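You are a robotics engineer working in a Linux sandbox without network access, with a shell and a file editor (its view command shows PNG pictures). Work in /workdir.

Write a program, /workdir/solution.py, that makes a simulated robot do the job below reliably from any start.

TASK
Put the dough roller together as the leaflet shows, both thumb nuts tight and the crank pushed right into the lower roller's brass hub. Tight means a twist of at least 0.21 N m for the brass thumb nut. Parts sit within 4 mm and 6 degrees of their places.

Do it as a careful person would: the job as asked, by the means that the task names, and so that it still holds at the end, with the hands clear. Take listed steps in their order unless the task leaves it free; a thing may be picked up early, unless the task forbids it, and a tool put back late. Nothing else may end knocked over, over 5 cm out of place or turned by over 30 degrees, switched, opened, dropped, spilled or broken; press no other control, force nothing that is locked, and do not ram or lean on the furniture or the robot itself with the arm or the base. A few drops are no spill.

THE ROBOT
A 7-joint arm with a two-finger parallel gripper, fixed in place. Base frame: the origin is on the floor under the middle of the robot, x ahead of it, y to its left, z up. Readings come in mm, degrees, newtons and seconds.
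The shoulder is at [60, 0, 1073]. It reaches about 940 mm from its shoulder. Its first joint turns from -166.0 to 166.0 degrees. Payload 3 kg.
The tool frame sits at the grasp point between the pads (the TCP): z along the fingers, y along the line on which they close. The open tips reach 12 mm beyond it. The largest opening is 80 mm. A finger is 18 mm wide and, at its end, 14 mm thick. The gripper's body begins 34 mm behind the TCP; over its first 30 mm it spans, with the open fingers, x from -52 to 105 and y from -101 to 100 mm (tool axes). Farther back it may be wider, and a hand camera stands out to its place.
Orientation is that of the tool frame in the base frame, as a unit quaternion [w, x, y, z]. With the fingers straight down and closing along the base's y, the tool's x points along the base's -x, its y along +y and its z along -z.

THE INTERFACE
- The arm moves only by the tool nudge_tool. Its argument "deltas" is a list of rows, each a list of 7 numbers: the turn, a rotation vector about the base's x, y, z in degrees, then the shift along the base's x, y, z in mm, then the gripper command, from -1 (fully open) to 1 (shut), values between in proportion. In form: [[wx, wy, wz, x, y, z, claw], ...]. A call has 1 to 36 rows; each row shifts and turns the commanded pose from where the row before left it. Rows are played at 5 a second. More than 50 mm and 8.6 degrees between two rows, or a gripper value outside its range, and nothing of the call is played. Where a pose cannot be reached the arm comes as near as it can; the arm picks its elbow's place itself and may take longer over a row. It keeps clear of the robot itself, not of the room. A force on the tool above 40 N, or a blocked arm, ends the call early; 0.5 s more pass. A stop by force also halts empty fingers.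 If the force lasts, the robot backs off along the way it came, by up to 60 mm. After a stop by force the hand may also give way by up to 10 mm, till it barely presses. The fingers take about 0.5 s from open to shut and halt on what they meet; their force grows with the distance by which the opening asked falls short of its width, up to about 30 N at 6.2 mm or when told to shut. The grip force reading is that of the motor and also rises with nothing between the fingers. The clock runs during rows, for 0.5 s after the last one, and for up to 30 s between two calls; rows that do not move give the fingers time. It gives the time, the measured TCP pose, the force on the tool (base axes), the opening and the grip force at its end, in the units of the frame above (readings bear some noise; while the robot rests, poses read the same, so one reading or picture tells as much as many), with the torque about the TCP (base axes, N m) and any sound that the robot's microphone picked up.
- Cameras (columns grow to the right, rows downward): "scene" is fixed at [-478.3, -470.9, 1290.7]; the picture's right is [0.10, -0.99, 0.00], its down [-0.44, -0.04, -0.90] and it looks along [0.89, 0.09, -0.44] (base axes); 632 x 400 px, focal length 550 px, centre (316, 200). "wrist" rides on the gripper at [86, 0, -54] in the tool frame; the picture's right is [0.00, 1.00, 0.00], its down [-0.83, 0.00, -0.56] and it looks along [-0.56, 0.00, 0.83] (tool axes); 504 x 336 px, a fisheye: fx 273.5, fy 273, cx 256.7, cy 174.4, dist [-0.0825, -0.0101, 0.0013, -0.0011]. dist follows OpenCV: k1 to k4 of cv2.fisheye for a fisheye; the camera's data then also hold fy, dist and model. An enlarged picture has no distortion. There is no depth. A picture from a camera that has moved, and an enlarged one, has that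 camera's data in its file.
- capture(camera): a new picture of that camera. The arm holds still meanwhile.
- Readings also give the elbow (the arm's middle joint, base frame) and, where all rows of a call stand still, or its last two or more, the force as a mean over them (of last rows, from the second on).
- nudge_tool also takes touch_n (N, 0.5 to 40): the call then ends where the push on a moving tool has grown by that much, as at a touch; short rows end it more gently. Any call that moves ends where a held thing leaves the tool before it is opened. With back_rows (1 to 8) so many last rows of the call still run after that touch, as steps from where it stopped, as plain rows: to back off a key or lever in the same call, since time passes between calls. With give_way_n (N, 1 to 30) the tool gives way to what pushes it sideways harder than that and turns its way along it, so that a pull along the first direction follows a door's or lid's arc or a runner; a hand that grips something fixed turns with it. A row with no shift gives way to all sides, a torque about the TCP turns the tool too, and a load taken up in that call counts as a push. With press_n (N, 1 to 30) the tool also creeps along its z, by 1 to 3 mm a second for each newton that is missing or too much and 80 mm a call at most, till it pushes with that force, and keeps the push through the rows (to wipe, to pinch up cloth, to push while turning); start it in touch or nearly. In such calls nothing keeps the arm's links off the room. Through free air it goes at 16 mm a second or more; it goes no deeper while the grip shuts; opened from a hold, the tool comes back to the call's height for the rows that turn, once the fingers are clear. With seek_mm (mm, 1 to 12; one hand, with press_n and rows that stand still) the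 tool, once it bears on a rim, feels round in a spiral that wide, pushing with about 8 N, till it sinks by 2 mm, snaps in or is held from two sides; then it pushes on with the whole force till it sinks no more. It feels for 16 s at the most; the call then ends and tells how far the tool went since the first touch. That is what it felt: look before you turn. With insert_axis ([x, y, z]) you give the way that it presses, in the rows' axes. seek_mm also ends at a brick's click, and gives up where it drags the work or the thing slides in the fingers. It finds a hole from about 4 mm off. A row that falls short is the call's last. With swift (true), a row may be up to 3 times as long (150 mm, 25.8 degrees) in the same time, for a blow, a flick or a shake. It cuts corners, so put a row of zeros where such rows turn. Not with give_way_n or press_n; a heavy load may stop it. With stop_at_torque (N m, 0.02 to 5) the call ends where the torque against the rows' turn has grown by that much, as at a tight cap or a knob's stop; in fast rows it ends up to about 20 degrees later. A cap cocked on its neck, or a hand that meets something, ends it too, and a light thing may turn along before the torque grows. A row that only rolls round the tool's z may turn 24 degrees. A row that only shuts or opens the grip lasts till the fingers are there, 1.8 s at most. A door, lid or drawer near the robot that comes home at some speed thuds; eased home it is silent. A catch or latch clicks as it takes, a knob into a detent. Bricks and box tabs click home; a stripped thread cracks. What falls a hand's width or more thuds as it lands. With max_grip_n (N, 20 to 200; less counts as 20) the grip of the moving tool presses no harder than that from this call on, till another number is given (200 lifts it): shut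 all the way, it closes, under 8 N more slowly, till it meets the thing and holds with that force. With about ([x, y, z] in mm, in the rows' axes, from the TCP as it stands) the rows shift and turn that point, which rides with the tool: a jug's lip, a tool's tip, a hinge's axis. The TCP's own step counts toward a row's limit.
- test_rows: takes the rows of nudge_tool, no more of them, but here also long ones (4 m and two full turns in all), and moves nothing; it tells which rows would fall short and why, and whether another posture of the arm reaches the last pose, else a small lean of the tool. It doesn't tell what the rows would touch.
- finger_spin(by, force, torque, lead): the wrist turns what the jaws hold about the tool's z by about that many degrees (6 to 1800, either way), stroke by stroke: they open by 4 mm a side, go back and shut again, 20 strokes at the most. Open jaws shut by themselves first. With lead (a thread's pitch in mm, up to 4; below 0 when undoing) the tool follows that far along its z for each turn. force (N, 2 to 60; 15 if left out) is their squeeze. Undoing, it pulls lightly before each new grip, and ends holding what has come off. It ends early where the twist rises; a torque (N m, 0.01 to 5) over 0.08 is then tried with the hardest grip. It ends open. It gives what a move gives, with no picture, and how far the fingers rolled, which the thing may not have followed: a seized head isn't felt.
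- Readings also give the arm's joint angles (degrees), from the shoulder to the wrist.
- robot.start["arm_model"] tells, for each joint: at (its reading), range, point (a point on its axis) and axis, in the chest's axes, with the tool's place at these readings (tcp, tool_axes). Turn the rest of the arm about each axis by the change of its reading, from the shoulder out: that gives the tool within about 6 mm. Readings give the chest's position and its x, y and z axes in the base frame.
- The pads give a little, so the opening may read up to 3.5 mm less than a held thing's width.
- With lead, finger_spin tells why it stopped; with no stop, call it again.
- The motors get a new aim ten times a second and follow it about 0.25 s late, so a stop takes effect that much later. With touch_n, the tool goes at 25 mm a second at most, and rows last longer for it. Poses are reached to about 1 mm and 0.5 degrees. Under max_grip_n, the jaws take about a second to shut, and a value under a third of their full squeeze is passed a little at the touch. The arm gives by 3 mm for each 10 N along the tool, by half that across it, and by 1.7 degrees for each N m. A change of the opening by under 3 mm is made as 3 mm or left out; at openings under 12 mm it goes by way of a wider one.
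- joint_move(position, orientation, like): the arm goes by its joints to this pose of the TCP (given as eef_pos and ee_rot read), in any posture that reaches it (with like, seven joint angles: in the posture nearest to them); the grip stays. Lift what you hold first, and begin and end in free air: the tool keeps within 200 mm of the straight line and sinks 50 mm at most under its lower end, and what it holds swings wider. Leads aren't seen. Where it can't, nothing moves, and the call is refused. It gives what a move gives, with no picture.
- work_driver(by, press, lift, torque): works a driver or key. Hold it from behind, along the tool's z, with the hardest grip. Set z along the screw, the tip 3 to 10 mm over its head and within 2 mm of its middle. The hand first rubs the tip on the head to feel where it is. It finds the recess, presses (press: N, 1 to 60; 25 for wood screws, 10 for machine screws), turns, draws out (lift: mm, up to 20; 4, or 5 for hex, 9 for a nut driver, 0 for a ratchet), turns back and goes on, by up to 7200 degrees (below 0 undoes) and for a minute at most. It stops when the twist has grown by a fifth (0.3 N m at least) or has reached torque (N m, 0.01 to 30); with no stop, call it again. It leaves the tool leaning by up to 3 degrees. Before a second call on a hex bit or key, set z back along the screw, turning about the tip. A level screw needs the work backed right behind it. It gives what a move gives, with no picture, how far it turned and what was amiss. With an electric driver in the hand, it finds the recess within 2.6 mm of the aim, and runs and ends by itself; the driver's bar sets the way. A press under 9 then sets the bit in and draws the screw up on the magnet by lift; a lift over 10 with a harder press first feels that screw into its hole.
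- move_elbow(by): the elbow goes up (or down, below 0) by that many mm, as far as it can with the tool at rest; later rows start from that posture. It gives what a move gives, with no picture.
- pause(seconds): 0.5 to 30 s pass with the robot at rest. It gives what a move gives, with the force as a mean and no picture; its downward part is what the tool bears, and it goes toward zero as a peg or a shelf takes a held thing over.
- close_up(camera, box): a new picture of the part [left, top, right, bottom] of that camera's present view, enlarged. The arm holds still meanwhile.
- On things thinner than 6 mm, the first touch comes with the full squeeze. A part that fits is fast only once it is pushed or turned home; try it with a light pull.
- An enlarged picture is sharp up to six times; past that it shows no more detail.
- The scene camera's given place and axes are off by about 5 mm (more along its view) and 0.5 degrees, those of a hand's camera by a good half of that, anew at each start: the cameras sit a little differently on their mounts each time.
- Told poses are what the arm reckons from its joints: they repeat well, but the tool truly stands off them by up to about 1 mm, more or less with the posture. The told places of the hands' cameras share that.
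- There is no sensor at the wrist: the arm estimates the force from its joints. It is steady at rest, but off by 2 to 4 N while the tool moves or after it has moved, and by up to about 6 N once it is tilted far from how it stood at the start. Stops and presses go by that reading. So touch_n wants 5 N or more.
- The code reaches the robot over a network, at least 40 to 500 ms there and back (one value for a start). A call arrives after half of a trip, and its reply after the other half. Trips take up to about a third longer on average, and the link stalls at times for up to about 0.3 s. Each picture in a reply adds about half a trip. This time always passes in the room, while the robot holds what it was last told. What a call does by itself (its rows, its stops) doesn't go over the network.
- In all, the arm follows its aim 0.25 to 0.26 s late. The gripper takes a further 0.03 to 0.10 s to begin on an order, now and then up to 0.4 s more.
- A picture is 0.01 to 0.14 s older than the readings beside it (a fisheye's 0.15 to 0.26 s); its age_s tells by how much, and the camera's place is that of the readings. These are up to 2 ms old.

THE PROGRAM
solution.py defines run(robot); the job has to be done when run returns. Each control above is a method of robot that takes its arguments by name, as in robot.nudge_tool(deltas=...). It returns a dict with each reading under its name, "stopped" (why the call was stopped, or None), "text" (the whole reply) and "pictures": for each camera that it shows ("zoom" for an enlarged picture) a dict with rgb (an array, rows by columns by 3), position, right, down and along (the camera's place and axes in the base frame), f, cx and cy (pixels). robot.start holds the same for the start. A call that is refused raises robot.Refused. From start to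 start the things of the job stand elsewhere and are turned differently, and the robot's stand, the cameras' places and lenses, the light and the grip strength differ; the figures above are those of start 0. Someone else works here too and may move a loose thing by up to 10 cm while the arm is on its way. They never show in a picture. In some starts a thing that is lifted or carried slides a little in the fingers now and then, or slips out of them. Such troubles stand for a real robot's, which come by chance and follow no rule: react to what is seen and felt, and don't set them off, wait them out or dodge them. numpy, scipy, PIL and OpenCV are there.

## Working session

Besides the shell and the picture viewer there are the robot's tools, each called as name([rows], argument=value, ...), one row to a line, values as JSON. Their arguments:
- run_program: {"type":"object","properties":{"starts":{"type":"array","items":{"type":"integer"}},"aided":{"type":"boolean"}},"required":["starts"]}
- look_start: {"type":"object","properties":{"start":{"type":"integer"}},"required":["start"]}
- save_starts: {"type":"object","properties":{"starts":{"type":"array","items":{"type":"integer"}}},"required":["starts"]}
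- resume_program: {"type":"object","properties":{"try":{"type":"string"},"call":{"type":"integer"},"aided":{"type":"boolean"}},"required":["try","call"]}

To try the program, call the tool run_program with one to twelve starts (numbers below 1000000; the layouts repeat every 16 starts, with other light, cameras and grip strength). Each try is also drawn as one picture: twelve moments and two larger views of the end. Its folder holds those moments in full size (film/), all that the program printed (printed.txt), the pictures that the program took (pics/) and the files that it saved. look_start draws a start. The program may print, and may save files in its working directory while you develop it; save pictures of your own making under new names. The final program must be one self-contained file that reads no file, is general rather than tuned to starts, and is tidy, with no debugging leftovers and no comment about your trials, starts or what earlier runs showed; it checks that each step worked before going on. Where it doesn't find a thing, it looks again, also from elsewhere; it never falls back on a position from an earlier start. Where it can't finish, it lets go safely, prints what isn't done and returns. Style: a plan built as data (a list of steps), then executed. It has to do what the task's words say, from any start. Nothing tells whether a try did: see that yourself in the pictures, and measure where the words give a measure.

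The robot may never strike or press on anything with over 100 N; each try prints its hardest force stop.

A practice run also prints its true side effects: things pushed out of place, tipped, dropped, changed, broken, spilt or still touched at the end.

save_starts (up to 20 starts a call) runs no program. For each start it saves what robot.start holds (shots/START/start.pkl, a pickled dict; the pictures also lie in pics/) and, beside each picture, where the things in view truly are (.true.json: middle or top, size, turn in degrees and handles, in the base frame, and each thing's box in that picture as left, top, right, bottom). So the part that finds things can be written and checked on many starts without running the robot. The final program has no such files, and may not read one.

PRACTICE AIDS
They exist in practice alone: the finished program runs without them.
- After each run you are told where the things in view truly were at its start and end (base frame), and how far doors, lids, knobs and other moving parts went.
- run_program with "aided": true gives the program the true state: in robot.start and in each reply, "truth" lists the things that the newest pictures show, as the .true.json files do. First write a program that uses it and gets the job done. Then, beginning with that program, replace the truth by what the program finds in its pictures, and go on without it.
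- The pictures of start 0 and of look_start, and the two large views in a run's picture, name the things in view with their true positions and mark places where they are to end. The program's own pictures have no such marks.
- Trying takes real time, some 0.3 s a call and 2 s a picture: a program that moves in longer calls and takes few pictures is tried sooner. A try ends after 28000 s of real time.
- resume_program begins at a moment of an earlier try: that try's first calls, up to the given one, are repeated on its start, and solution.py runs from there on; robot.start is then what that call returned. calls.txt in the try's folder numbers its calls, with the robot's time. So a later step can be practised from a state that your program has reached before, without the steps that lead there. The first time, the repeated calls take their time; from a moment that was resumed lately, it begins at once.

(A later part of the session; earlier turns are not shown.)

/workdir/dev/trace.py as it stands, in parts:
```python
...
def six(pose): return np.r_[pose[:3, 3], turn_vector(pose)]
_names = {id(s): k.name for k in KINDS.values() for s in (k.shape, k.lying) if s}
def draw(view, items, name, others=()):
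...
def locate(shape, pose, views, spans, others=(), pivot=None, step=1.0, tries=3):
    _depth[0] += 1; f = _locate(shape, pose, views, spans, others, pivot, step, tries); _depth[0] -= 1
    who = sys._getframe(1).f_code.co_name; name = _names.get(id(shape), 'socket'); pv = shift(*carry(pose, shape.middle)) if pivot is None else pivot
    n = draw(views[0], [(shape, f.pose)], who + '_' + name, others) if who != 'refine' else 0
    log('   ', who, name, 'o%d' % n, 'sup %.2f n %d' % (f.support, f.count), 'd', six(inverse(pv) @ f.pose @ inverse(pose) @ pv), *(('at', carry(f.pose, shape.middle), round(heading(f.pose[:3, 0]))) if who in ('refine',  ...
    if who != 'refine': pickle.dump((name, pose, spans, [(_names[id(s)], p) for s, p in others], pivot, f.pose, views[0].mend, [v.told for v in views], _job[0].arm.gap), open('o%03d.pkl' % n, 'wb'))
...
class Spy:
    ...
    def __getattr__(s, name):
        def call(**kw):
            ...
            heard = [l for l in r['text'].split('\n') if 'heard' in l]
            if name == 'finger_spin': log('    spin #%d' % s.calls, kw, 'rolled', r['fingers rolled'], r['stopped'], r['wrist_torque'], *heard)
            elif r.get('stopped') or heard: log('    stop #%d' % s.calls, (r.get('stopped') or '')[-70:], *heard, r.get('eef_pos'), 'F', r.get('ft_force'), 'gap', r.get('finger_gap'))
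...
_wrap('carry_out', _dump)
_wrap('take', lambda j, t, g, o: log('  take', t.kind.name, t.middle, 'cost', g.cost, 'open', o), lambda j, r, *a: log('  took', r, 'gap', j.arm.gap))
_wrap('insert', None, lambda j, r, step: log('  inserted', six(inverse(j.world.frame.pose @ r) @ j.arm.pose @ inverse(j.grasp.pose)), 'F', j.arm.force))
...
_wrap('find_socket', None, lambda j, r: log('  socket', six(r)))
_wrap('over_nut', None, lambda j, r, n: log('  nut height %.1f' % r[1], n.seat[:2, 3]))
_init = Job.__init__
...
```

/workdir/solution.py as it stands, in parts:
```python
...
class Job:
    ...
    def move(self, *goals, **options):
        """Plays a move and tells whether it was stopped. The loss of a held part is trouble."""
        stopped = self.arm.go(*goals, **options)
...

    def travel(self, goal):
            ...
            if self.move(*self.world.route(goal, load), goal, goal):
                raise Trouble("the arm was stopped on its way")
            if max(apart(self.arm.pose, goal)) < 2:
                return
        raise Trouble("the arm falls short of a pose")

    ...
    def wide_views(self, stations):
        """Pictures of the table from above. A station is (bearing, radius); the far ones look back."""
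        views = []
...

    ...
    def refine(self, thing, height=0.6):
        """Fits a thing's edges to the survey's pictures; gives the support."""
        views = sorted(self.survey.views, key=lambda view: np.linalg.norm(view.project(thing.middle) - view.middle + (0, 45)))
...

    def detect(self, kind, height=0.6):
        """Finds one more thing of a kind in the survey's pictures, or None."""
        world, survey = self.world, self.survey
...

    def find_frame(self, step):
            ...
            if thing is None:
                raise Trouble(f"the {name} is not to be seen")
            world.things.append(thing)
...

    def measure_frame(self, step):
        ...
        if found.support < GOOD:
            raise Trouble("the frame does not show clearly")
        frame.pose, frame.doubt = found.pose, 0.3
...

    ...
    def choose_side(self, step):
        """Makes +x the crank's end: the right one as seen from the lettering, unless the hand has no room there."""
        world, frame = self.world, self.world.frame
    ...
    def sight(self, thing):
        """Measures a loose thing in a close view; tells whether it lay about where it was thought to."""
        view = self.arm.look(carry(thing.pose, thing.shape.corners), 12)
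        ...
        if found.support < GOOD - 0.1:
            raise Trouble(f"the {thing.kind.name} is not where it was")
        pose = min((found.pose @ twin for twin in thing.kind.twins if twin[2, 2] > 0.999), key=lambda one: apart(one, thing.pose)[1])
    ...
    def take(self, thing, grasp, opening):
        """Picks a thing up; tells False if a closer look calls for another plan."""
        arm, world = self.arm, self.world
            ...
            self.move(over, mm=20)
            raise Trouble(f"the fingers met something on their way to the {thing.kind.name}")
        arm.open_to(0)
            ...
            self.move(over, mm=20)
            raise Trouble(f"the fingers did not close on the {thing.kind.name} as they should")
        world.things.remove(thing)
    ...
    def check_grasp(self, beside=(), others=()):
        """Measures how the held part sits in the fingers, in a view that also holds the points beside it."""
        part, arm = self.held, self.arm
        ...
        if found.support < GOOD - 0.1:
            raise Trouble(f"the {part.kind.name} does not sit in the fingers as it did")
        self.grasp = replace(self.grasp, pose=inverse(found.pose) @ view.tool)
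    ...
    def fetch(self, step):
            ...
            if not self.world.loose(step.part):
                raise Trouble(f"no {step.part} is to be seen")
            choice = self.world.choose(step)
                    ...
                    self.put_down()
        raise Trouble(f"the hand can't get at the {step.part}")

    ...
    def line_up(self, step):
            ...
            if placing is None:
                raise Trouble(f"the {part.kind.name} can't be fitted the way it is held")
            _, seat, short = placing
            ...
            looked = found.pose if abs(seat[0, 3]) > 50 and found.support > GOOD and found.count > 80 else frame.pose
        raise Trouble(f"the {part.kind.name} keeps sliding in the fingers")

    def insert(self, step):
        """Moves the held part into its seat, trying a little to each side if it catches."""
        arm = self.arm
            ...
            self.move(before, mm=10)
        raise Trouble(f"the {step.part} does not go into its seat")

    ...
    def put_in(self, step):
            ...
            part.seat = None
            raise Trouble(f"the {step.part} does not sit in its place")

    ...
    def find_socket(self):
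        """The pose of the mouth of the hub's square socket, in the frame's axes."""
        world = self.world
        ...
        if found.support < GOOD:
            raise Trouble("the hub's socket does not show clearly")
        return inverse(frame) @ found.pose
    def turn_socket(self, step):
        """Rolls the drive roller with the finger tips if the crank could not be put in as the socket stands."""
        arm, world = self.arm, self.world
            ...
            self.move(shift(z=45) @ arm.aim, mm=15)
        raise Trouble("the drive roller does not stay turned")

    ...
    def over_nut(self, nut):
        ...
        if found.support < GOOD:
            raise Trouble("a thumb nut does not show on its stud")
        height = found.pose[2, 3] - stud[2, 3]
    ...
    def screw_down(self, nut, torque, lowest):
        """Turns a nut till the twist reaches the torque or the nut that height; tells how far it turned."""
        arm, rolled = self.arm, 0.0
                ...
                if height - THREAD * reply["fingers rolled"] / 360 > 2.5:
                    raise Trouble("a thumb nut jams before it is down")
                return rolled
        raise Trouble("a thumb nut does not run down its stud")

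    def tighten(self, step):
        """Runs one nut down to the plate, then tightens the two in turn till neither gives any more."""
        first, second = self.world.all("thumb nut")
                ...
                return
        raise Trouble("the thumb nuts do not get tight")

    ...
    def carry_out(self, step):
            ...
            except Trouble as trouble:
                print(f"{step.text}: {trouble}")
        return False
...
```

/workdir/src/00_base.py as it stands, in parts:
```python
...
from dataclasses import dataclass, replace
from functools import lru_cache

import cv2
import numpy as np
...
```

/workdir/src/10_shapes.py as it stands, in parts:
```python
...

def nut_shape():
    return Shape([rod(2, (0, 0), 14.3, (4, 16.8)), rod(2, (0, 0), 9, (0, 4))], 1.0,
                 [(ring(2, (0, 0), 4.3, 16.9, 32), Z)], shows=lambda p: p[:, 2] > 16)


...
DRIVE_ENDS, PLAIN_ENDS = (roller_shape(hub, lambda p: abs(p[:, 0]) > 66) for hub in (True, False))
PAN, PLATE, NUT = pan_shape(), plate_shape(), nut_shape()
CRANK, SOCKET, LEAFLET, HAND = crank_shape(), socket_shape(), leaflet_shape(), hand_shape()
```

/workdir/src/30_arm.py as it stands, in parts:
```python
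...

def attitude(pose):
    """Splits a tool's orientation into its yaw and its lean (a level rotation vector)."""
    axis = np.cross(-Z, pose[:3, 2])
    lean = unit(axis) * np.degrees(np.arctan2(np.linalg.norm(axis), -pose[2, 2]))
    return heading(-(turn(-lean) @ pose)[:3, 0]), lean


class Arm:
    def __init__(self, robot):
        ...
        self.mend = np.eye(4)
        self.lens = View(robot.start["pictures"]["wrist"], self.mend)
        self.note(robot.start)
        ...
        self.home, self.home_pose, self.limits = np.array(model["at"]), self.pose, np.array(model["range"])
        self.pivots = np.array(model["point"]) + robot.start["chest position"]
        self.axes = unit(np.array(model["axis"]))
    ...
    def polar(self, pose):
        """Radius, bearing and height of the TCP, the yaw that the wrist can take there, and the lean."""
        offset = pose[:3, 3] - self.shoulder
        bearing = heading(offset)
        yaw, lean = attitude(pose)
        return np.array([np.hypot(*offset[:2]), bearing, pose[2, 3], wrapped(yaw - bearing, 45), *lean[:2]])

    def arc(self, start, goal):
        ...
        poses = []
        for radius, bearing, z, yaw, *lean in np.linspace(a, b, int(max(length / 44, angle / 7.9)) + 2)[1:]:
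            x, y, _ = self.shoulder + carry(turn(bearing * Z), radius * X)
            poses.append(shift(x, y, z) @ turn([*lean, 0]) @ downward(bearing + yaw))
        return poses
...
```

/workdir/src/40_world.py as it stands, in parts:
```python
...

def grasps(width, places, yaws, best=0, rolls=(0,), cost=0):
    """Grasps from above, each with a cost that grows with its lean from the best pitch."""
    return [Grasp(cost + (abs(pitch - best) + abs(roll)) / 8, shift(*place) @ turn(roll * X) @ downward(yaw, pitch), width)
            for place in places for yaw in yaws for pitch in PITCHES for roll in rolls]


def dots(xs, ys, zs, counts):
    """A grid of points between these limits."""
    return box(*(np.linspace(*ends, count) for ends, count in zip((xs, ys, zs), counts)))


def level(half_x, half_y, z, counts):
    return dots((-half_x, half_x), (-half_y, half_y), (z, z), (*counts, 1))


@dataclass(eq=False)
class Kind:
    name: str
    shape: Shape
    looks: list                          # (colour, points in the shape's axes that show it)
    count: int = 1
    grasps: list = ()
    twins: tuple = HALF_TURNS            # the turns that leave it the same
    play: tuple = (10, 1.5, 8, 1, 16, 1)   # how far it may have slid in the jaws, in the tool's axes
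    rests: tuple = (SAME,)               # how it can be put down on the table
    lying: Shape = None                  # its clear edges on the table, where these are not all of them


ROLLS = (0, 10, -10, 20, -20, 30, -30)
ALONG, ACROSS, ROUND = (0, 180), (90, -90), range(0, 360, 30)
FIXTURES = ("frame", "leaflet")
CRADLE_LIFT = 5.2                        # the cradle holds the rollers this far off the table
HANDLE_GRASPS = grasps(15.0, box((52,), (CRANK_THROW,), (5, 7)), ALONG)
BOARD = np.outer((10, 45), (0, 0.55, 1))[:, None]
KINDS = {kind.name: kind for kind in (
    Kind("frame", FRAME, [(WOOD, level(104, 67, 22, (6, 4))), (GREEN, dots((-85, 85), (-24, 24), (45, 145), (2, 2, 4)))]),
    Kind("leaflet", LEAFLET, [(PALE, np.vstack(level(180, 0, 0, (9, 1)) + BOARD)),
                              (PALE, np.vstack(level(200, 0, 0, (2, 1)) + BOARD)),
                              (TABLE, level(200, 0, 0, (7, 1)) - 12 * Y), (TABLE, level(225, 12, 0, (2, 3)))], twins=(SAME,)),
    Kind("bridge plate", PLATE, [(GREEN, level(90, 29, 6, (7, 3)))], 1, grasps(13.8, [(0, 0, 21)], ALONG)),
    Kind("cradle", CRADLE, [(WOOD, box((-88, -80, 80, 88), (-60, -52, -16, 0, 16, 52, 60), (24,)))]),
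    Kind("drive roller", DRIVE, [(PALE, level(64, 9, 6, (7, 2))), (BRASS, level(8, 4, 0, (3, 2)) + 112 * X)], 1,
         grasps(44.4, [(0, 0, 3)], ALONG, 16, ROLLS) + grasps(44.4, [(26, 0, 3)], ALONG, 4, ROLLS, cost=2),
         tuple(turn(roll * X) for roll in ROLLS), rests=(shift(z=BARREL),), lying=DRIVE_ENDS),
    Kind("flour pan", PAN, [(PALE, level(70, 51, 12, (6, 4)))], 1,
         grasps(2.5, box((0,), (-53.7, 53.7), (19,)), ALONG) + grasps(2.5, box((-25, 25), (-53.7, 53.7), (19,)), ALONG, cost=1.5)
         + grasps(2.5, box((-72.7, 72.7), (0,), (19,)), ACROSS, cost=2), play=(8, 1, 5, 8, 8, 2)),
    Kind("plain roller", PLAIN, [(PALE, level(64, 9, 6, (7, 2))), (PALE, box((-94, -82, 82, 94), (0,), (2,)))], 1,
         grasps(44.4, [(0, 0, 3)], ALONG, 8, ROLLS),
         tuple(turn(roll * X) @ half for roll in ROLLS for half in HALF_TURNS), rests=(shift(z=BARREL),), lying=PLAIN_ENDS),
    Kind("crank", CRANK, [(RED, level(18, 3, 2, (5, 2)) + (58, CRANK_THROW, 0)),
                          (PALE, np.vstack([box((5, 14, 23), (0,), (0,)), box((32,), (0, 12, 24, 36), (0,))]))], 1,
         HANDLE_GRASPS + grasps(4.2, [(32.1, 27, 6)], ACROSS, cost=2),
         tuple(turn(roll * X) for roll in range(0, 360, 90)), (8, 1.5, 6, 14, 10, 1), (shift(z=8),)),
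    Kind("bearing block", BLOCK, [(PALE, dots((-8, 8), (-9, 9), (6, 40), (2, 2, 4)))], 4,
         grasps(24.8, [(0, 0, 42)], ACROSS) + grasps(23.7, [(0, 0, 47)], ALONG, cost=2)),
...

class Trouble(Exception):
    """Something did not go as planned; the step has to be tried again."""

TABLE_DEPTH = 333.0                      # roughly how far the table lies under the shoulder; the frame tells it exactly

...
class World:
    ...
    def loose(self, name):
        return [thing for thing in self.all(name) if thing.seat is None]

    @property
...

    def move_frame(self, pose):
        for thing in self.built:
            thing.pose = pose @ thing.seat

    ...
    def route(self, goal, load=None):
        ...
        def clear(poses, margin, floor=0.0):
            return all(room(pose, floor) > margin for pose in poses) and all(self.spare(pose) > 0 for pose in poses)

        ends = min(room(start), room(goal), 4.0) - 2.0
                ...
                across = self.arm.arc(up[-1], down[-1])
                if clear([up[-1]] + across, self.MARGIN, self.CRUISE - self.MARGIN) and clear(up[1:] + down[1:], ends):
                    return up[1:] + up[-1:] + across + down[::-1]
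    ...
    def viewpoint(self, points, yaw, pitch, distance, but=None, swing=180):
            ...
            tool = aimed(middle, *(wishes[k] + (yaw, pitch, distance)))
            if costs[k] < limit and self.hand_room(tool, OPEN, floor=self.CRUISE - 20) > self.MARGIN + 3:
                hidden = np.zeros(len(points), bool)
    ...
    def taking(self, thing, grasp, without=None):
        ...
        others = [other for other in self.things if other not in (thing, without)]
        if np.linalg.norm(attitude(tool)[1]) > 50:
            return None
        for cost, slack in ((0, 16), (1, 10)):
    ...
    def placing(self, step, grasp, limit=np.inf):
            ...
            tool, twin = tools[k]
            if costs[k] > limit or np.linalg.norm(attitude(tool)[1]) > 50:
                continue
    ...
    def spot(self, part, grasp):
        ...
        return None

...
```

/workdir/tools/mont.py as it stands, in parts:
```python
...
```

```bash
cd /workdir/dev; cat > t_pan2.py <<'EOF'
from rep import *
for run in ['021_start17','021_start19','023_start48','023_start51','023_start54','023_start59','023_start61','023_start63']:
    d=load(run,2); v=d['views'][0]; out=[]
    for play in [(8,1,5,8,8,2),(8,.4,5,.6,8,.6),(8,0.1,3,0.2,8,0.2)]:
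        f=locate(d['shape'],d['pose'],[v],play,d['others'],d['pivot']); pv=d['pivot']
        out.append('%s %.2f'%(six(inverse(pv)@f.pose@inverse(d['pose'])@pv),f.support))
    print(run,*out)
EOF
python t_pan2.py; cat > t_route.py <<'EOF'
from rep import *
w=state('023_start48',56) if os.path.exists('/workdir/runs/023_start48/state56.pkl') else None
print(sorted(glob.glob('/workdir/runs/023_start48/state*')))
EOF
python t_route.py; sed -n 68,76p ../runs/023_start48/calls.txt
```

```text
021_start17 [-1.9 -0.2  1.5  0.8 -0.5  0.2] 0.81 [-1.8 -0.1  0.7  0.1 -1.   0.1] 0.79 [-1.7 -0.   0.5  0.  -1.   0. ] 0.77
021_start19 [ 1.4  0.1  0.6 -0.2 -0.9  0.2] 0.87 [ 1.4  0.1  0.7 -0.1 -0.9  0.1] 0.87 [ 1.4  0.   0.9 -0.  -1.   0. ] 0.86
023_start48 [ 2.2 -0.3  1.  -0.4 -0.6 -0.1] 0.95 [ 2.1 -0.1  1.7 -0.  -0.6 -0. ] 0.95 [ 2.1 -0.   1.7 -0.  -0.6 -0. ] 0.93
023_start51 [-0.9 -0.3  3.3  0.7 -0.9 -0. ] 0.91 [-0.7 -0.1  2.2  0.1 -0.8 -0.1] 0.91 [-0.7 -0.   2.   0.  -0.8 -0. ] 0.88
023_start54 [-0.1 -1.3  5.1  2.4  0.1  0.1] 0.89 [-1.8 -0.   0.8 -0.   1.1 -0.1] 0.87 [-1.8 -0.   0.8  0.   1.2 -0. ] 0.86
023_start59 [-0.1  1.2  1.9 -0.2  0.1 -0.2] 0.84 [-0.2  0.   2.1 -0.  -0.6 -0.2] 0.83 [ 0.2  0.   1.   0.   0.  -0. ] 0.81
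023_start61 [-3.  -0.2  5.5  2.4 -0.7  0.8] 0.86 [-2.   0.1  1.   0.  -0.9  0.4] 0.77 [-1.7 -0.   1.1  0.  -1.1  0. ] 0.71
023_start63 [-0.9 -0.   5.2  2.2 -0.1  0.1] 0.87 [-0.4 -0.   1.1 -0.  -0.2 -0.1] 0.88 [-0.5 -0.   1.2  0.  -0.1 -0. ] 0.87
['/workdir/runs/023_start48/state0.pkl', '/workdir/runs/023_start48/state21.pkl', '/workdir/runs/023_start48/state34.pkl', '/workdir/runs/023_start48/state36.pkl', '/workdir/runs/023_start48/state55.pkl']
68 189.1 s nudge_tool
69 190.2 s nudge_tool
70 191.2 s nudge_tool
71 196.3 s nudge_tool
72 197.8 s nudge_tool
73 199.1 s nudge_tool
74 202.9 s nudge_tool
75 204.6 s nudge_tool
76 212.7 s nudge_tool
```

```bash
cd /workdir/dev; cat > t_route.py <<'EOF'
from rep import *
w=state('023_start48',55); step=PLAN[5]; th,g,op=w.choose(step); c,seat,short=w.placing(step,g); F=w.frame.pose
w.arm.aim=w.arm.pose=shift(z=25+short)@F@seat@g.pose; w.arm.gap=31.8
th.seat=seat; th.pose=F@seat; th.doubt=.3
pts=carry(th.pose,th.shape.wire[::max(1,len(th.shape.wire)//60)])
goal=w.viewpoint(pts,attitude(w.arm.pose)[0],0,120+1.3*th.shape.radius,th)
for p in [w.arm.aim]+w.route(goal): print(six(inverse(F)@p)[:3],attitude(inverse(F)@p),w.hand_room(p,32))
EOF
python t_route.py | sed 's/np.float64//g'
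```

```text
[ 85.   -0.  149.5] ((-90.0), array([ 4.,  0., -0.])) 4.360509388531026
[ 85.   -0.  184.5] ((-90.0), array([ 4.,  0., -0.])) 12.916499920559797
[ 85.   -0.  193.5] ((-90.0), array([ 4.,  0., -0.])) 12.920894957600606
[ 85.   -0.  193.5] ((-90.0), array([ 4.,  0., -0.])) 12.920894957600606
[ 83.4  -4.4 193.5] ((-93.33442166394484), array([ 7.1, -1.4,  0. ])) 14.51135142534751
[ 81.8  -8.8 193.5] ((-96.66884717955098), array([10.2, -2.7,  0. ])) 16.738545876624134
[ 80.2 -13.1 193.5] ((-100.00327848567616), array([13.3, -4.1,  0. ])) 18.956322305092794
[ 78.7 -17.5 193.5] ((-103.33771756246999), array([16.4, -5.5,  0. ])) 18.10511373874142
[ 77.1 -21.9 193.5] ((-106.67216644590513), array([19.5, -6.8,  0. ])) 18.131980324814247
[ 75.5 -26.3 193.5] ((-110.00662724316656), array([22.6, -8.2,  0. ])) 18.563957855979833
[ 75.5 -26.3 193.5] ((-110.00662724316656), array([22.6, -8.2,  0. ])) 18.563957855957323
[ 75.5 -26.3 181.8] ((-110.00662724316656), array([22.6, -8.2,  0. ])) 8.122535455939978
[ 75.5 -26.2 146.8] ((-110.00662724316656), array([22.6, -8.2,  0. ])) -3.8738920377328894
```

```bash
cd /workdir/dev; cat > t_frame.py <<'EOF'
from rep import *
import time
runs=sys.argv[1:]
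for run in runs:
    sts=[pickle.load(open(f,'rb')) for f in glob.glob(f'/workdir/runs/{run}/state*.pkl')]
    st=[s for s in sts if s['step']=='measure the frame'][0]; P0=st['things'][0][1]
    zs=[d for d in pics(run) if 'zoom' in d['file']][:6]
    mend=np.eye(4); views=[mkview(d,mend) for d in zs]
    rng=np.random.default_rng(0); out=[]; t=time.time()
    for k in range(4):
        P=P0 if k==0 else shift(*rng.normal(0,4,3))@P0@turn(rng.normal(0,1)*Z)
        mend[:]=np.eye(4)
        wide=[views[i] for i in (0,1,3,5)]
        f0=locate(FRAME,P,wide,(14,14,14,0,0,3),step=2.5,tries=1)
        f=f0
        for _ in range(2): f=fit(FRAME,f.pose,views,(5,5,3,.05,.05,3),(5,4,3,2,1.2,.8,.6),mend_slack=(3,3,4,.4,.4,.4))
        out.append('%.2f>%.2f'%(f0.support,f.support))
    print(run,*out,six(f.pose),six(mend),'%.0f s'%((time.time()-t)/4),flush=True)
EOF
(python t_frame.py 023_start48 023_start49 023_start50 023_start51 021_start17 021_start19 > /tmp/a.txt & python t_frame.py 023_start54 023_start59 023_start61 023_start63 021_start34 > /tmp/b.txt; wait); cat /tmp/a.txt /tmp/b.txt; grep -h "mend" ../runs/02[13]*/log.txt | cut -c1-170 | sed 's/d \[[^]]*\]//'
```

```text
023_start48 0.46>0.90 0.46>0.90 0.47>0.90 0.46>0.90 [ 480.8 -385.8  739.8   -0.1    0.  -129.2] [ 1.1 -0.6  7.8 -0.  -0.1  0.1] 1 s
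023_start49 0.27>0.88 0.32>0.88 0.32>0.88 0.32>0.88 [402.4 381.4 739.2  -0.2   0.  -30.7] [ 1.8  2.5  6.7 -0.1  0.1 -0.3] 1 s
023_start50 0.38>0.88 0.38>0.88 0.39>0.88 0.39>0.88 [412.3 541.  740.5   0.1   0.1 134.9] [-0.3 -1.2 -0.4 -0.   0.4 -0.2] 1 s
023_start51 0.76>0.85 0.76>0.85 0.77>0.85 0.76>0.85 [384.2 436.2 739.3   0.    0.  -42.3] [-1.3 -0.4  1.1  0.1  0.2  0. ] 1 s
021_start17 0.49>0.87 0.49>0.86 0.49>0.87 0.49>0.87 [403.1 381.7 740.9  -0.1  -0.1 -30.6] [ 0.2  0.7 -2.9  0.1  0.2 -0.1] 1 s
021_start19 0.44>0.84 0.44>0.84 0.44>0.84 0.44>0.84 [384.6 435.1 740.5   0.    0.1 137.4] [ 1.6 -0.   0.9  0.   0.   0.3] 1 s
023_start54 0.56>0.93 0.56>0.93 0.56>0.93 0.56>0.92 [ 460.2  430.4  741.8    0.1   -0.  -131.1] [ 1.3  0.4  0.7 -0.2 -0.1 -0.3] 1 s
023_start59 0.49>0.93 0.49>0.93 0.49>0.93 0.49>0.93 [496.4 472.2 740.    0.    0.   39.5] [ 0.5 -0.9 -2.3  0.  -0.2  0.2] 1 s
023_start61 0.35>0.89 0.36>0.89 0.37>0.89 0.37>0.89 [ 521.4  522.   741.    -0.1   -0.  -141.5] [ 0.5 -3.2 -1.6  0.   0.1  0.1] 1 s
023_start63 0.36>0.86 0.32>0.86 0.37>0.86 0.47>0.86 [501.2 109.9 740.9   0.    0.1  19.3] [ 1.3  0.2  5.5  0.1  0.3 -0. ] 1 s
021_start34 0.35>0.87 0.35>0.88 0.34>0.88 0.33>0.88 [412.8 541.8 739.5   0.1   0.  134.8] [ 2.5 -1.1  1.6  0.1  0.1  0.2] 1 s
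  59     fit frame sup 0.87 n 3000  at [403.1 381.8 740.8  -0.1  -0.  -30.6] mend [ 0.1  0.5 -2.8  0.1  0.2 -0.1]
  58     fit frame sup 0.83 n 2970  at [384.6 435.1 740.6   0.    0.  137.5] mend [1.6 0.  0.8 0.1 0.  0.3]
  56     fit frame sup 0.87 n 3000  at [412.8 541.8 739.7   0.1   0.  134.8] mend [ 2.5 -1.   1.5  0.1  0.1  0.2]
  71     fit frame sup 0.90 n 2983  at [ 480.8 -385.7  740.1   -0.     0.  -129.2] mend [ 1.1 -0.5  7.5 -0.  -0.1  0.1]
  68     fit frame sup 0.45 n 3000  at [402.9 376.9 739.4  -0.    0.  -30.5] mend [-2.1 -0.   4.8 -0.1  0.2 -0.3]
  89     fit frame sup 0.46 n 3000  at [403.3 376.8 739.6  -0.    0.  -30.2] mend [-2.8  0.3  5.1 -0.1  0.3 -0.5]
 107     fit frame sup 0.43 n 3000  at [403.2 376.9 738.7  -0.    0.  -30.2] mend [-2.3  0.2  5.5 -0.1  0.2 -0.5]
 128     fit frame sup 0.45 n 3000  at [403.1 377.  739.   -0.    0.  -30.2] mend [-2.3  0.1  5.4 -0.1  0.2 -0.5]
 147     fit frame sup 0.44 n 3000  at [402.9 376.9 740.   -0.1   0.  -30.2] mend [-2.   0.5  4.4 -0.1  0.2 -0.5]
 169     fit frame sup 0.44 n 3000  at [403.1 376.9 739.6  -0.    0.  -30.4] mend [-2.2  0.2  5.2 -0.1  0.1 -0.4]
 186     fit frame sup 0.42 n 3000  at [403.1 377.  740.   -0.    0.  -30.3] mend [-1.8  0.5  4.3 -0.1  0.1 -0.5]
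  64     fit frame sup 0.88 n 3000  at [412.3 541.  740.6   0.1   0.  134.9] mend [-0.2 -1.1 -0.5 -0.   0.4 -0.2]
  66     fit frame sup 0.85 n 3000  at [384.2 436.2 739.3   0.    0.  -42.2] mend [-1.2 -0.3  1.1  0.1  0.2  0. ]
  66     fit frame sup 0.92 n 3000  at [ 460.1  430.4  741.8    0.1   -0.  -131.1] mend [ 1.3  0.5  0.7 -0.2 -0.1 -0.3]
  74     fit frame sup 0.93 n 3000  at [496.5 472.2 740.    0.    0.   39.5] mend [ 0.5 -0.9 -2.2  0.  -0.2  0.1]
  68     fit frame sup 0.47 n 3000  at [ 520.5  521.6  734.1   -0.     0.1 -142.1] mend [ 1.4 -3.   5.4  0.1 -0.1  0.6]
  88     fit frame sup 0.88 n 3000  at [ 521.4  521.8  742.1   -0.1   -0.  -141.4] mend [ 0.5 -2.8 -2.6  0.1  0.1  0. ]
  69     fit frame sup 0.86 n 3000  at [501.3 109.9 741.1   0.    0.1  19.3] mend [ 1.3  0.3  5.3  0.1  0.3 -0. ]
```

```bash
cd /workdir; grep -h "check_seat" runs/02[13]_*/log.txt | grep -v pan | cut -c10-110 | sort | awk '{$1="";print}' | head -50; grep -h "sight" runs/023_*/log.txt | awk '{for(i=1;i<=NF;i++) if($i=="sup") print $3,$4,$(i+1)}' | sort | awk '{k=$1" "$2; a[k]=a[k]" "$3} END{for(k in a) print k,a[k]}'; grep -B4 -A3 "slipped\|not where" runs/023_start50/log.txt runs/023_start59/log.txt runs/023_start63/log.txt -h | cut -c1-200 | grep -v refine
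```

```text
 bearing block o10 sup 0.92 n 500 d [-0.1 0.1 1.3 0.1 -0.2 -0.1]
 bearing block o11 sup 0.93 n 500 d [-0.9 0.7 1.9 0. -0.3 -0.1]
 bearing block o16 sup 0.91 n 448 d [-0.3 -0.3 0.8 -0.2 -0.1 -0.1]
 bearing block o17 sup 0.87 n 500 d [-0.5 0.6 -0.8 1.3 -0.1 -0.4]
 bearing block o17 sup 0.88 n 500 d [ 0.1 0.2 -0. -0.1 -0.2 -0.3]
 bearing block o19 sup 0.89 n 500 d [-0.5 -0.1 0.6 0.1 -0. 0. ]
 bearing block o21 sup 0.89 n 500 d [ 0.3 -0.5 1. 0.3 0.1 -0. ]
 bearing block o22 sup 0.86 n 500 d [-0.1 -1.1 2.7 -1.1 0.6 0.7]
 bearing block o22 sup 0.90 n 453 d [ 0.4 -0.1 0.9 -0.1 0.1 -0.2]
 bearing block o6 sup 0.90 n 500 d [ 0.7 -0.7 0.1 0.2 -0.2 -0.1]
 bearing block o6 sup 0.91 n 500 d [ 0.2 -0. 0.8 0.1 -0.2 0.6]
 bearing block o6 sup 0.91 n 500 d [0.2 0.3 1. 0.3 0.2 0.3]
 bearing block o6 sup 0.91 n 500 d [0.6 0.1 1.9 0.2 0.4 0.1]
 bearing block o6 sup 0.96 n 500 d [ 0.1 0.4 1.5 -0. -0.4 -0.4]
 bearing block o8 sup 0.91 n 500 d [-0. -0.8 1.3 0.3 0.2 0. ]
 bearing block o9 sup 0.91 n 500 d [ 0. 0. 1.1 0. 0.4 -0.1]
 bearing block o9 sup 0.93 n 500 d [-0.1 0.3 1.5 0.1 -0.3 -0.2]
 bearing block o9 sup 0.93 n 500 d [-0.1 -0.1 0.6 0.1 -0.3 -0.4]
 bridge plate o34 sup 0.86 n 500 d [ 0.6 -0.2 0.1 -0.2 0.1 0.2]
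 drive roller o12 sup 0.87 n 368 d [ 2. 0.4 1.4 -1.9 -0.5 -0. ]
 drive roller o12 sup 0.95 n 385 d [-0.4 0.3 0.6 -2.1 0.4 -0.2]
 drive roller o13 sup 0.88 n 365 d [ 0.4 -0.1 -0.6 -2.4 0.6 -0.2]
 drive roller o19 sup 0.84 n 429 d [-0.9 -0.1 0.6 2.1 0.7 0. ]
 plain roller o25 sup 0.93 n 400 d [ 0. -0.1 0.3 2.3 -0.6 0.1]
 pressure pad o28 sup 0.97 n 302 d [ 0.3 0.4 -0.2 -0.4 -0.1 -0.8]
 pressure pad o31 sup 0.99 n 313 d [ 0.2 0.7 -0.9 0.1 0.7 0.2]
 thumb nut o38 sup 0.96 n 130 d [ 0.4 0.1 0.2 0. -0.3 0. ]
 thumb nut o41 sup 0.96 n 130 d [-0.7 -0.1 0.8 0.2 0.9 0. ]
plain roller  0.79 0.81
bearing block  0.01 0.09 0.34 0.85 0.89 0.90 0.90 0.91 0.91 0.91 0.92 0.93 0.93 0.94 0.94 0.94 0.94 0.94 0.95 0.95 0.95 0.95 0.95 0.95 0.96 0.96 0.97 0.97 0.97 0.97 0.97 0.97 0.97 0.97 0.97 0.98 0.98 0.98 0.98 0.98 0.99 0.99 0.99 0.99 0.99 1.00
drive roller  0.70
bridge plate  0.90
thumb nut  0.99 1.00 1.00
pressure pad  0.98 0.99
flour pan  0.04 0.74 0.75 0.76 0.78 0.83 0.85 0.86 0.92 0.95 0.95 0.98
 296   take bearing block [387.2 732.4 763.7] cost 0.5 open 40.8
 307     sight bearing block o13 sup 0.97 n 500 d [ 0.1 -1.2  0.4  0.  -0.  -0.9] at [387.4 731.2 764.1] 116
 312   TROUBLE #146 take the bearing block slipped out of the fingers
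 312   look_again
--
 348   take bearing block [353.1 691.3 763.8] cost 0.5 open 40.8
 356     sight bearing block o14 sup 0.34 n 500 d [ -3.3   4.8  -0.1  -0.   -0.  -80.9] at [349.8 696.1 763.7] -81
 356   TROUBLE #167 take the bearing block is not where it was
 356   look_again
--
 841   take bearing block [688.   94.  763.6] cost 0.5 open 40.8
 849     sight bearing block o38 sup 0.94 n 500 d [ 1.3  1.2  0.3  0.   0.  -1. ] at [689.3  95.2 764. ] -30
 855   took True gap 24.8
 858     stop #473 e held thing left the tool; the commanded pose is now the measured one heard: thud [577.0, 399.3, 989.0] F [-1.7, 0.7, 0.4] gap 0.0
 858   TROUBLE #473 insert the bearing block slipped out of the fingers
 859 END
--
 250 STEP #121 turn its socket within the hand's reach t 264.9 J [ 61   8 -13 120   2  52   8]
 251 STEP #121 first upper bearing block t 264.9 J [ 61   8 -13 120   2  52   8]
 251   take bearing block [ 87.7 617.4 763.4] cost 0.0 open 40.8
 257     sight bearing block o13 sup 0.01 n 500 d [  9.7  10.3   0.   -0.   -0.  -44.4] at [ 97.4 627.6 763.4] -11
 257   TROUBLE #124 take the bearing block is not where it was
 257   look_again
--
 539   take bearing block [ 389.5 -399.   764.4] cost 0.5 open 40.8
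 550     sight bearing block o20 sup 0.09 n 500 d [ -9.9  -9.   -0.    0.   -0.  -22.3] at [ 379.5 -408.   764.4] 38
 550   TROUBLE #267 take the bearing block is not where it was
 550   look_again
```

```bash
cd /workdir; sed -n 138,148p runs/023_start50/calls.txt; grep -n -A8 " 296   take" runs/023_start50/log.txt | cut -c1-200; ls runs/023_start50/film; python tools/mont.py /tmp/a.png 2 1 runs/023_start50/o013*.jpg runs/023_start50/o014*.jpg
```

```text
138 309.1 s nudge_tool
139 314.4 s nudge_tool
140 314.5 s close_up
141 316.1 s nudge_tool
142 316.9 s nudge_tool
143 319.5 s nudge_tool
144 320.7 s nudge_tool
145 321.7 s nudge_tool
146 322.8 s nudge_tool
147 324.2 s nudge_tool
148 330.4 s nudge_tool
75: 296   take bearing block [387.2 732.4 763.7] cost 0.5 open 40.8
76- 307     sight bearing block o13 sup 0.97 n 500 d [ 0.1 -1.2  0.4  0.  -0.  -0.9] at [387.4 731.2 764.1] 116
77- 312   TROUBLE #146 take the bearing block slipped out of the fingers
78- 312   look_again
79- 338     refine bridge plate o0 sup 0.84 n 2000 d [ 2.9  2.  -0.6  0.   0.  -2.7] at [550.6 302.7 751.6] 141
80- 339     refine cradle o0 sup 0.57 n 1643 d [-5.4  3.4  0.2  0.   0.   0.4] at [213.2 804.5 756.2] -54
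81- 341     refine drive roller o0 sup 0.63 n 1661 d [-5.2  2.2 -0.3  0.   0.  -0.2] at [192.6 774.  768. ] -55
82- 342     refine plain roller o0 sup 0.70 n 1368 d [-7.9  4.8 -0.   0.   0.   2.3] at [245.2 827.2 768.2] 126
83- 343     refine crank o0 sup 0.74 n 2000 d [-2.7  0.1 -0.   0.   0.   1. ] at [320.5 396.2 748.5] -120
00_0s.png
01_25s.png
02_95s.png
03_125s.png
04_159s.png
05_204s.png
06_309s.png
07_391s.png
08_484s.png
09_600s.png
10_826s.png
11_943s.png
```

View /tmp/a.png

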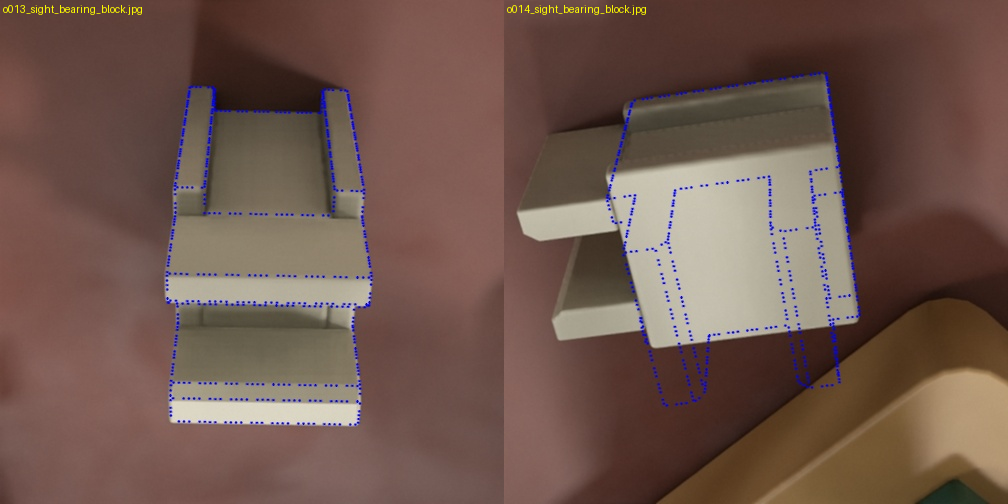

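```bash
cd /workdir; python - <<'EOF'
def sub(path, old, new, n=1):
    s=open(path).read(); assert s.count(old)>=1, (path, old); open(path,'w').write(s.replace(old,new) if n==0 else s.replace(old,new,n))
W='src/40_world.py'; S='src/10_shapes.py'; P='src/60_plan.py'
sub(S,'''def nut_shape():
    return Shape([rod(2, (0, 0), 14.3, (4, 16.8)), rod(2, (0, 0), 9, (0, 4))], 1.0,
                 [(ring(2, (0, 0), 4.3, 16.9, 32), Z)], shows=lambda p: p[:, 2] > 16)
''','''def nut_shape(shows):
    return Shape([rod(2, (0, 0), 14.3, (4, 16.8)), rod(2, (0, 0), 9, (0, 4))], 1.0,
                 [(ring(2, (0, 0), 4.3, 16.9, 32), Z), (ring(2, (0, 0), 4.3, -0.1, 32), -Z)], shows)
''')
sub(S,'''PAN, PLATE, NUT = pan_shape(), plate_shape(), nut_shape()
''','''NUT, NUT_SIDE, NUT_UNDER = (nut_shape(shows) for shows in (lambda p: p[:, 2] > 16, None, lambda p: p[:, 2] < 4.1))
PAN, PLATE = pan_shape(), plate_shape()
''')
s=open(W).read()
a=s.index('def grasps('); b=s.index('def dots(')
s=s[:a]+'''def grasps(width, places, yaws, best=0, rolls=(0,), cost=0):
    """Grasps from above, each with a cost that grows with its lean from the best pitch."""
    return [Grasp(cost + (abs(pitch - best) + abs(wrapped(roll, 0, 180))) / 8,
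                  shift(*place) @ turn(roll * X) @ downward(yaw, pitch), width)
            for place in places for yaw in yaws for pitch in PITCHES for roll in rolls]


def tilts(width, half, height, yaws):
    """Grasps for a toppled part: slanting ones that turn it up by a quarter turn, and upright ones that move it.

    half is half the part's length across the jaws. The nearer a grasp leads to standing, the less it costs.
    """
    low = 21.0                           # a slanting hand needs its TCP this far over the table
    ways = ((5, 55, 1, low), (5, -35, -1, low), (8, 145, 1, height - low), (8, -125, -1, height - low),
            (12, 90, 1, height / 2), (12, -90, -1, height / 2), (12, 180, 0, height - low))
    return [Grasp(cost, turn(yaw * Z) @ shift(side * (low - half), 0, z) @ downward(0, pitch), width)
            for yaw in yaws for cost, pitch, side, z in ways]


'''+s[b:]
a=s.index('@dataclass(eq=False)\nclass Kind'); b=s.index('class Trouble')
s=s[:a]+'''@dataclass(eq=False)
class Kind:
    name: str
    shape: Shape
    looks: list                          # (colour, points in the shape's axes that show it)
    count: int = 1
    grasps: list = ()
    twins: tuple = HALF_TURNS            # the turns that make no difference to its seat
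    play: tuple = (10, 1.5, 8, 1, 16, 1)  # how far it may have slid in the jaws, in the tool's axes
    rests: tuple = (SAME,)               # how it can lie on the table, the right way up first
    lying: tuple = ()                    # for each rest, the edges that show clearly, where these are not all
    tilts: list = ()

    @property
    def spins(self):
        """The twins that turn it about its own z."""
        return [twin for twin in self.twins if twin[2, 2] > 0.999]

    def seen(self, pose):
        """The shape to look for when it lies loose at this pose."""
        return min(zip(self.rests, self.lying), key=lambda pair: abs(pair[0][2, 2] - pose[2, 2]), default=(0, self.shape))[1]


ROLLS = (0, 10, -10, 20, -20, 30, -30)
ALONG, ACROSS, ROUND = (0, 180), (90, -90), range(0, 360, 30)
FIXTURES = ("frame", "leaflet")
CRADLE_LIFT = 5.2                        # the cradle holds the rollers this far off the table
ON_SIDE = (shift(z=12.5) @ turn(90 * Y), shift(z=15.9) @ turn(90 * X))
HANDLE_GRASPS = grasps(15.0, box((52,), (CRANK_THROW,), (5, 7)), ALONG)
BOARD = np.outer((10, 45), (0, 0.55, 1))[:, None]
BARREL_LOOKS = (PALE, level(64, 9, 6, (7, 2)))
KINDS = {kind.name: kind for kind in (
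    Kind("frame", FRAME,
         [(WOOD, level(104, 67, 22, (6, 4))), (GREEN, dots((-85, 85), (-24, 24), (45, 145), (2, 2, 4)))]),
    Kind("leaflet", LEAFLET,
         [(PALE, np.vstack(level(180, 0, 0, (9, 1)) + BOARD)), (PALE, np.vstack(level(200, 0, 0, (2, 1)) + BOARD)),
          (TABLE, level(200, 0, 0, (7, 1)) - 12 * Y), (TABLE, level(225, 12, 0, (2, 3)))], twins=(SAME,)),
    Kind("bridge plate", PLATE, [(GREEN, level(90, 29, 6, (7, 3)))], grasps=grasps(13.8, [(0, 0, 21)], ALONG)),
    Kind("cradle", CRADLE, [(WOOD, box((-88, -80, 80, 88), (-60, -52, -16, 0, 16, 52, 60), (24,)))]),
    Kind("drive roller", DRIVE, [BARREL_LOOKS, (BRASS, level(8, 4, 0, (3, 2)) + 112 * X)],
         grasps=grasps(44.4, [(0, 0, 3)], ALONG, 16, ROLLS) + grasps(44.4, [(26, 0, 3)], ALONG, 4, ROLLS, cost=2),
         twins=tuple(turn(roll * X) for roll in ROLLS), rests=(shift(z=BARREL),), lying=(DRIVE_ENDS,)),
    Kind("flour pan", PAN, [(PALE, level(70, 51, 12, (6, 4)))],
         grasps=grasps(2.5, box((0,), (-53.7, 53.7), (19,)), ALONG)
         + grasps(2.5, box((-25, 25), (-53.7, 53.7), (19,)), ALONG, cost=1.5)
         + grasps(2.5, box((-72.7, 72.7), (0,), (19,)), ACROSS, cost=2), play=(8, 0.4, 5, 0.6, 8, 0.6)),
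    Kind("plain roller", PLAIN, [BARREL_LOOKS, (PALE, box((-94, -82, 82, 94), (0,), (2,)))],
         grasps=grasps(44.4, [(0, 0, 3)], ALONG, 8, ROLLS),
         twins=tuple(turn(roll * X) @ half for roll in ROLLS for half in HALF_TURNS),
         rests=(shift(z=BARREL),), lying=(PLAIN_ENDS,)),
    Kind("crank", CRANK,
         [(RED, level(18, 3, 0, (5, 2)) + (58, CRANK_THROW, 0)),
          (PALE, np.vstack([box((5, 14, 23), (0,), (0,)), box((32,), (0, 12, 24, 36), (0,))]))],
         grasps=HANDLE_GRASPS + grasps(15.0, box((52,), (CRANK_THROW,), (-5, -7)), ALONG, rolls=(180,))
         + grasps(4.2, [(32.1, 27, 6)], ACROSS, cost=2) + grasps(4.2, [(32.1, 27, -6)], ACROSS, rolls=(180,), cost=2),
         twins=tuple(turn(roll * X) for roll in range(0, 360, 90)), play=(8, 1.5, 6, 14, 10, 1),
         rests=(shift(z=8), shift(z=8) @ turn(180 * X))),
    Kind("bearing block", BLOCK, [(PALE, dots((-8, 8), (-9, 9), (6, 40), (2, 2, 4)))], count=4,
         grasps=grasps(24.8, [(0, 0, 42)], ACROSS) + grasps(23.7, [(0, 0, 47)], ALONG, cost=2),
         rests=(SAME, *ON_SIDE, shift(z=46.4) @ turn(180 * Y)),
         tilts=tilts(24.8, 15.9, 46.4, ACROSS) + tilts(31.5, 12.5, 46.4, ALONG)),
    Kind("pressure pad", PAD, [(BLACK, dots((-8, 8), (-9, 9), (4, 13), (3, 3, 2)))], count=2,
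         grasps=grasps(24.2, [(0, 0, 21)], ACROSS) + grasps(31.5, box((-9, 9), (0,), (16,)), ALONG, cost=2),
         rests=(SAME, *ON_SIDE), tilts=tilts(24.2, 15.9, 15.7, ACROSS) + tilts(31.5, 12.5, 15.7, ALONG)),
    Kind("thumb nut", NUT, [(BRASS, ring(2, (0, 0), 9, 14, 10))], count=2, grasps=grasps(28.8, [(0, 0, 16)], ROUND),
         twins=tuple(turn(yaw * Z) for yaw in ROUND), play=(8, 1.5, 6, 1, 16, 0),
         rests=(SAME, shift(z=14.3) @ turn(90 * Y), shift(z=16.8) @ turn(180 * Y)),
         lying=(NUT, NUT_SIDE, NUT_UNDER), tilts=tilts(28.8, 14.3, 16.8, ROUND)),
)}


@dataclass(eq=False)
class Thing:
    kind: Kind
    pose: np.ndarray
    doubt: float = 3.0                   # how far off its pose may be
    seat: np.ndarray = None              # its place in the frame's axes, once it sits there
    stray: bool = False                  # it lies on the frame, but not in a seat

    @property
    def shape(self):
        return self.kind.shape

    @property
    def middle(self):
        return carry(self.pose, self.shape.middle)


'''+s[b:]
s=s.replace('''        return [thing for thing in self.all(name) if thing.seat is None]
''','''        """The parts of that name that are still to be fitted; one that lies on the frame comes first."""
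        things = [thing for thing in self.all(name) if thing.seat is None]
        return [thing for thing in things if thing.stray] or things
''')
s=s.replace('''    def move_frame(self, pose):
        for thing in self.built:''','''    def move_frame(self, pose):
        self.frame.pose = pose
        for thing in self.built:''')
s=s.replace('''            return all(room(pose, floor) > margin for pose in poses) and all(self.spare(pose) > 0 for pose in poses)
''','''            between = (stepped(one, *(share * part for part in step_between(one, other)))
                       for one, other in zip(poses, poses[1:]) for share in (1 / 3, 2 / 3))
            return all(room(pose, floor) > margin for pose in chain(poses, between)) \\
                and all(self.spare(pose) > 0 for pose in poses)
''')
s=s.replace("if clear([up[-1]] + across, self.MARGIN, self.CRUISE - self.MARGIN) and clear(up[1:] + down[1:], ends):","if clear(up[-1:] + across, self.MARGIN, self.CRUISE - self.MARGIN) \\\n                        and clear(up[1:], ends) and clear(down[1:], ends):")
s=s.replace("self.hand_room(tool, OPEN, floor=self.CRUISE - 20)","self.hand_room(tool, self.arm.gap, floor=self.CRUISE - 20)")
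s=s.replace('''        if np.linalg.norm(attitude(tool)[1]) > 50:
            return None''','''        if lean(tool) > MOST_LEAN:
            return None''')
s=s.replace("if costs[k] > limit or np.linalg.norm(attitude(tool)[1]) > 50:","if costs[k] > limit or lean(tool) > 50:")
a=s.index('        for rest in kind.rests:\n            for place in places'); b=s.index('    def choose_aside')
s=s[:a]+'''        for rest in kind.rests:
            onward = kind.grasps[:1] if rest is kind.rests[0] else [one for one in kind.tilts if one.cost < grasp.cost]
            rest = min((rest @ spin for spin in kind.spins), key=lambda one: lean(one @ grasp.pose))
            for place in places[np.argsort(-merit)[:12]] if lean(rest @ grasp.pose) < MOST_LEAN else ():
                things = [Thing(kind, shift(*place) @ turn(yaw * Z) @ rest) for yaw in ROUND]
                for thing in sorted(things, key=lambda one: abs(self.arm.polar(one.pose @ grasp.pose)[3] - 45)):
                    if self.room([(kind.shape, thing.pose)], others, -FAR) > 20 and self.taking(thing, grasp, part) \\
                            and (not onward or any(self.taking(thing, one, part) for one in onward)):
                        return thing.pose
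        return None

'''+s[b:]
s=s.replace("for grasp in part.kind.grasps))","for grasp in (*part.kind.grasps, *part.kind.tilts)))")
s=s.replace("takings = [(self.taking(thing, grasp), grasp) for grasp in thing.kind.grasps]","takings = [(self.taking(thing, grasp), grasp) for grasp in (*thing.kind.grasps, *thing.kind.tilts)]")
s=s.replace("TABLE_DEPTH = 333.0 ","MOST_LEAN = 57.0\nTABLE_DEPTH = 333.0 ")
open(W,'w').write(s)
sub('src/00_base.py',"from functools import lru_cache\n","from functools import lru_cache\nfrom itertools import chain\n")
sub('src/30_arm.py','''def attitude(pose):
    """Splits a tool's orientation into its yaw and its lean (a level rotation vector)."""
    axis = np.cross(-Z, pose[:3, 2])
    lean = unit(axis) * np.degrees(np.arctan2(np.linalg.norm(axis), -pose[2, 2]))
    return heading(-(turn(-lean) @ pose)[:3, 0]), lean
''','''def lean(tool):
    """The angle between the fingers and straight down."""
    return np.degrees(np.arctan2(np.hypot(*tool[:2, 2]), -tool[2, 2]))


def attitude(tool):
    """Splits a tool's orientation into its yaw and its tilt (a level rotation vector)."""
    tilt = lean(tool) * unit(np.cross(-Z, tool[:3, 2]))
    return heading(-(turn(-tilt) @ tool)[:3, 0]), tilt
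''')
s=open('src/30_arm.py').read()
s=s.replace("yaw, lean = attitude(pose)","yaw, tilt = attitude(pose)").replace("*lean[:2]])","*tilt[:2]])").replace("yaw, *lean in","yaw, *tilt in").replace("turn([*lean, 0])","turn([*tilt, 0])").replace("and the lean.","and the tilt.")
open('src/30_arm.py','w').write(s)
EOF
cat > src/60_plan.py <<'EOF'


# ---------------------------------------------------------------- the plan


@dataclass
class Step:
    text: str
    action: str                          # the method of Job that does it
    part: str = None
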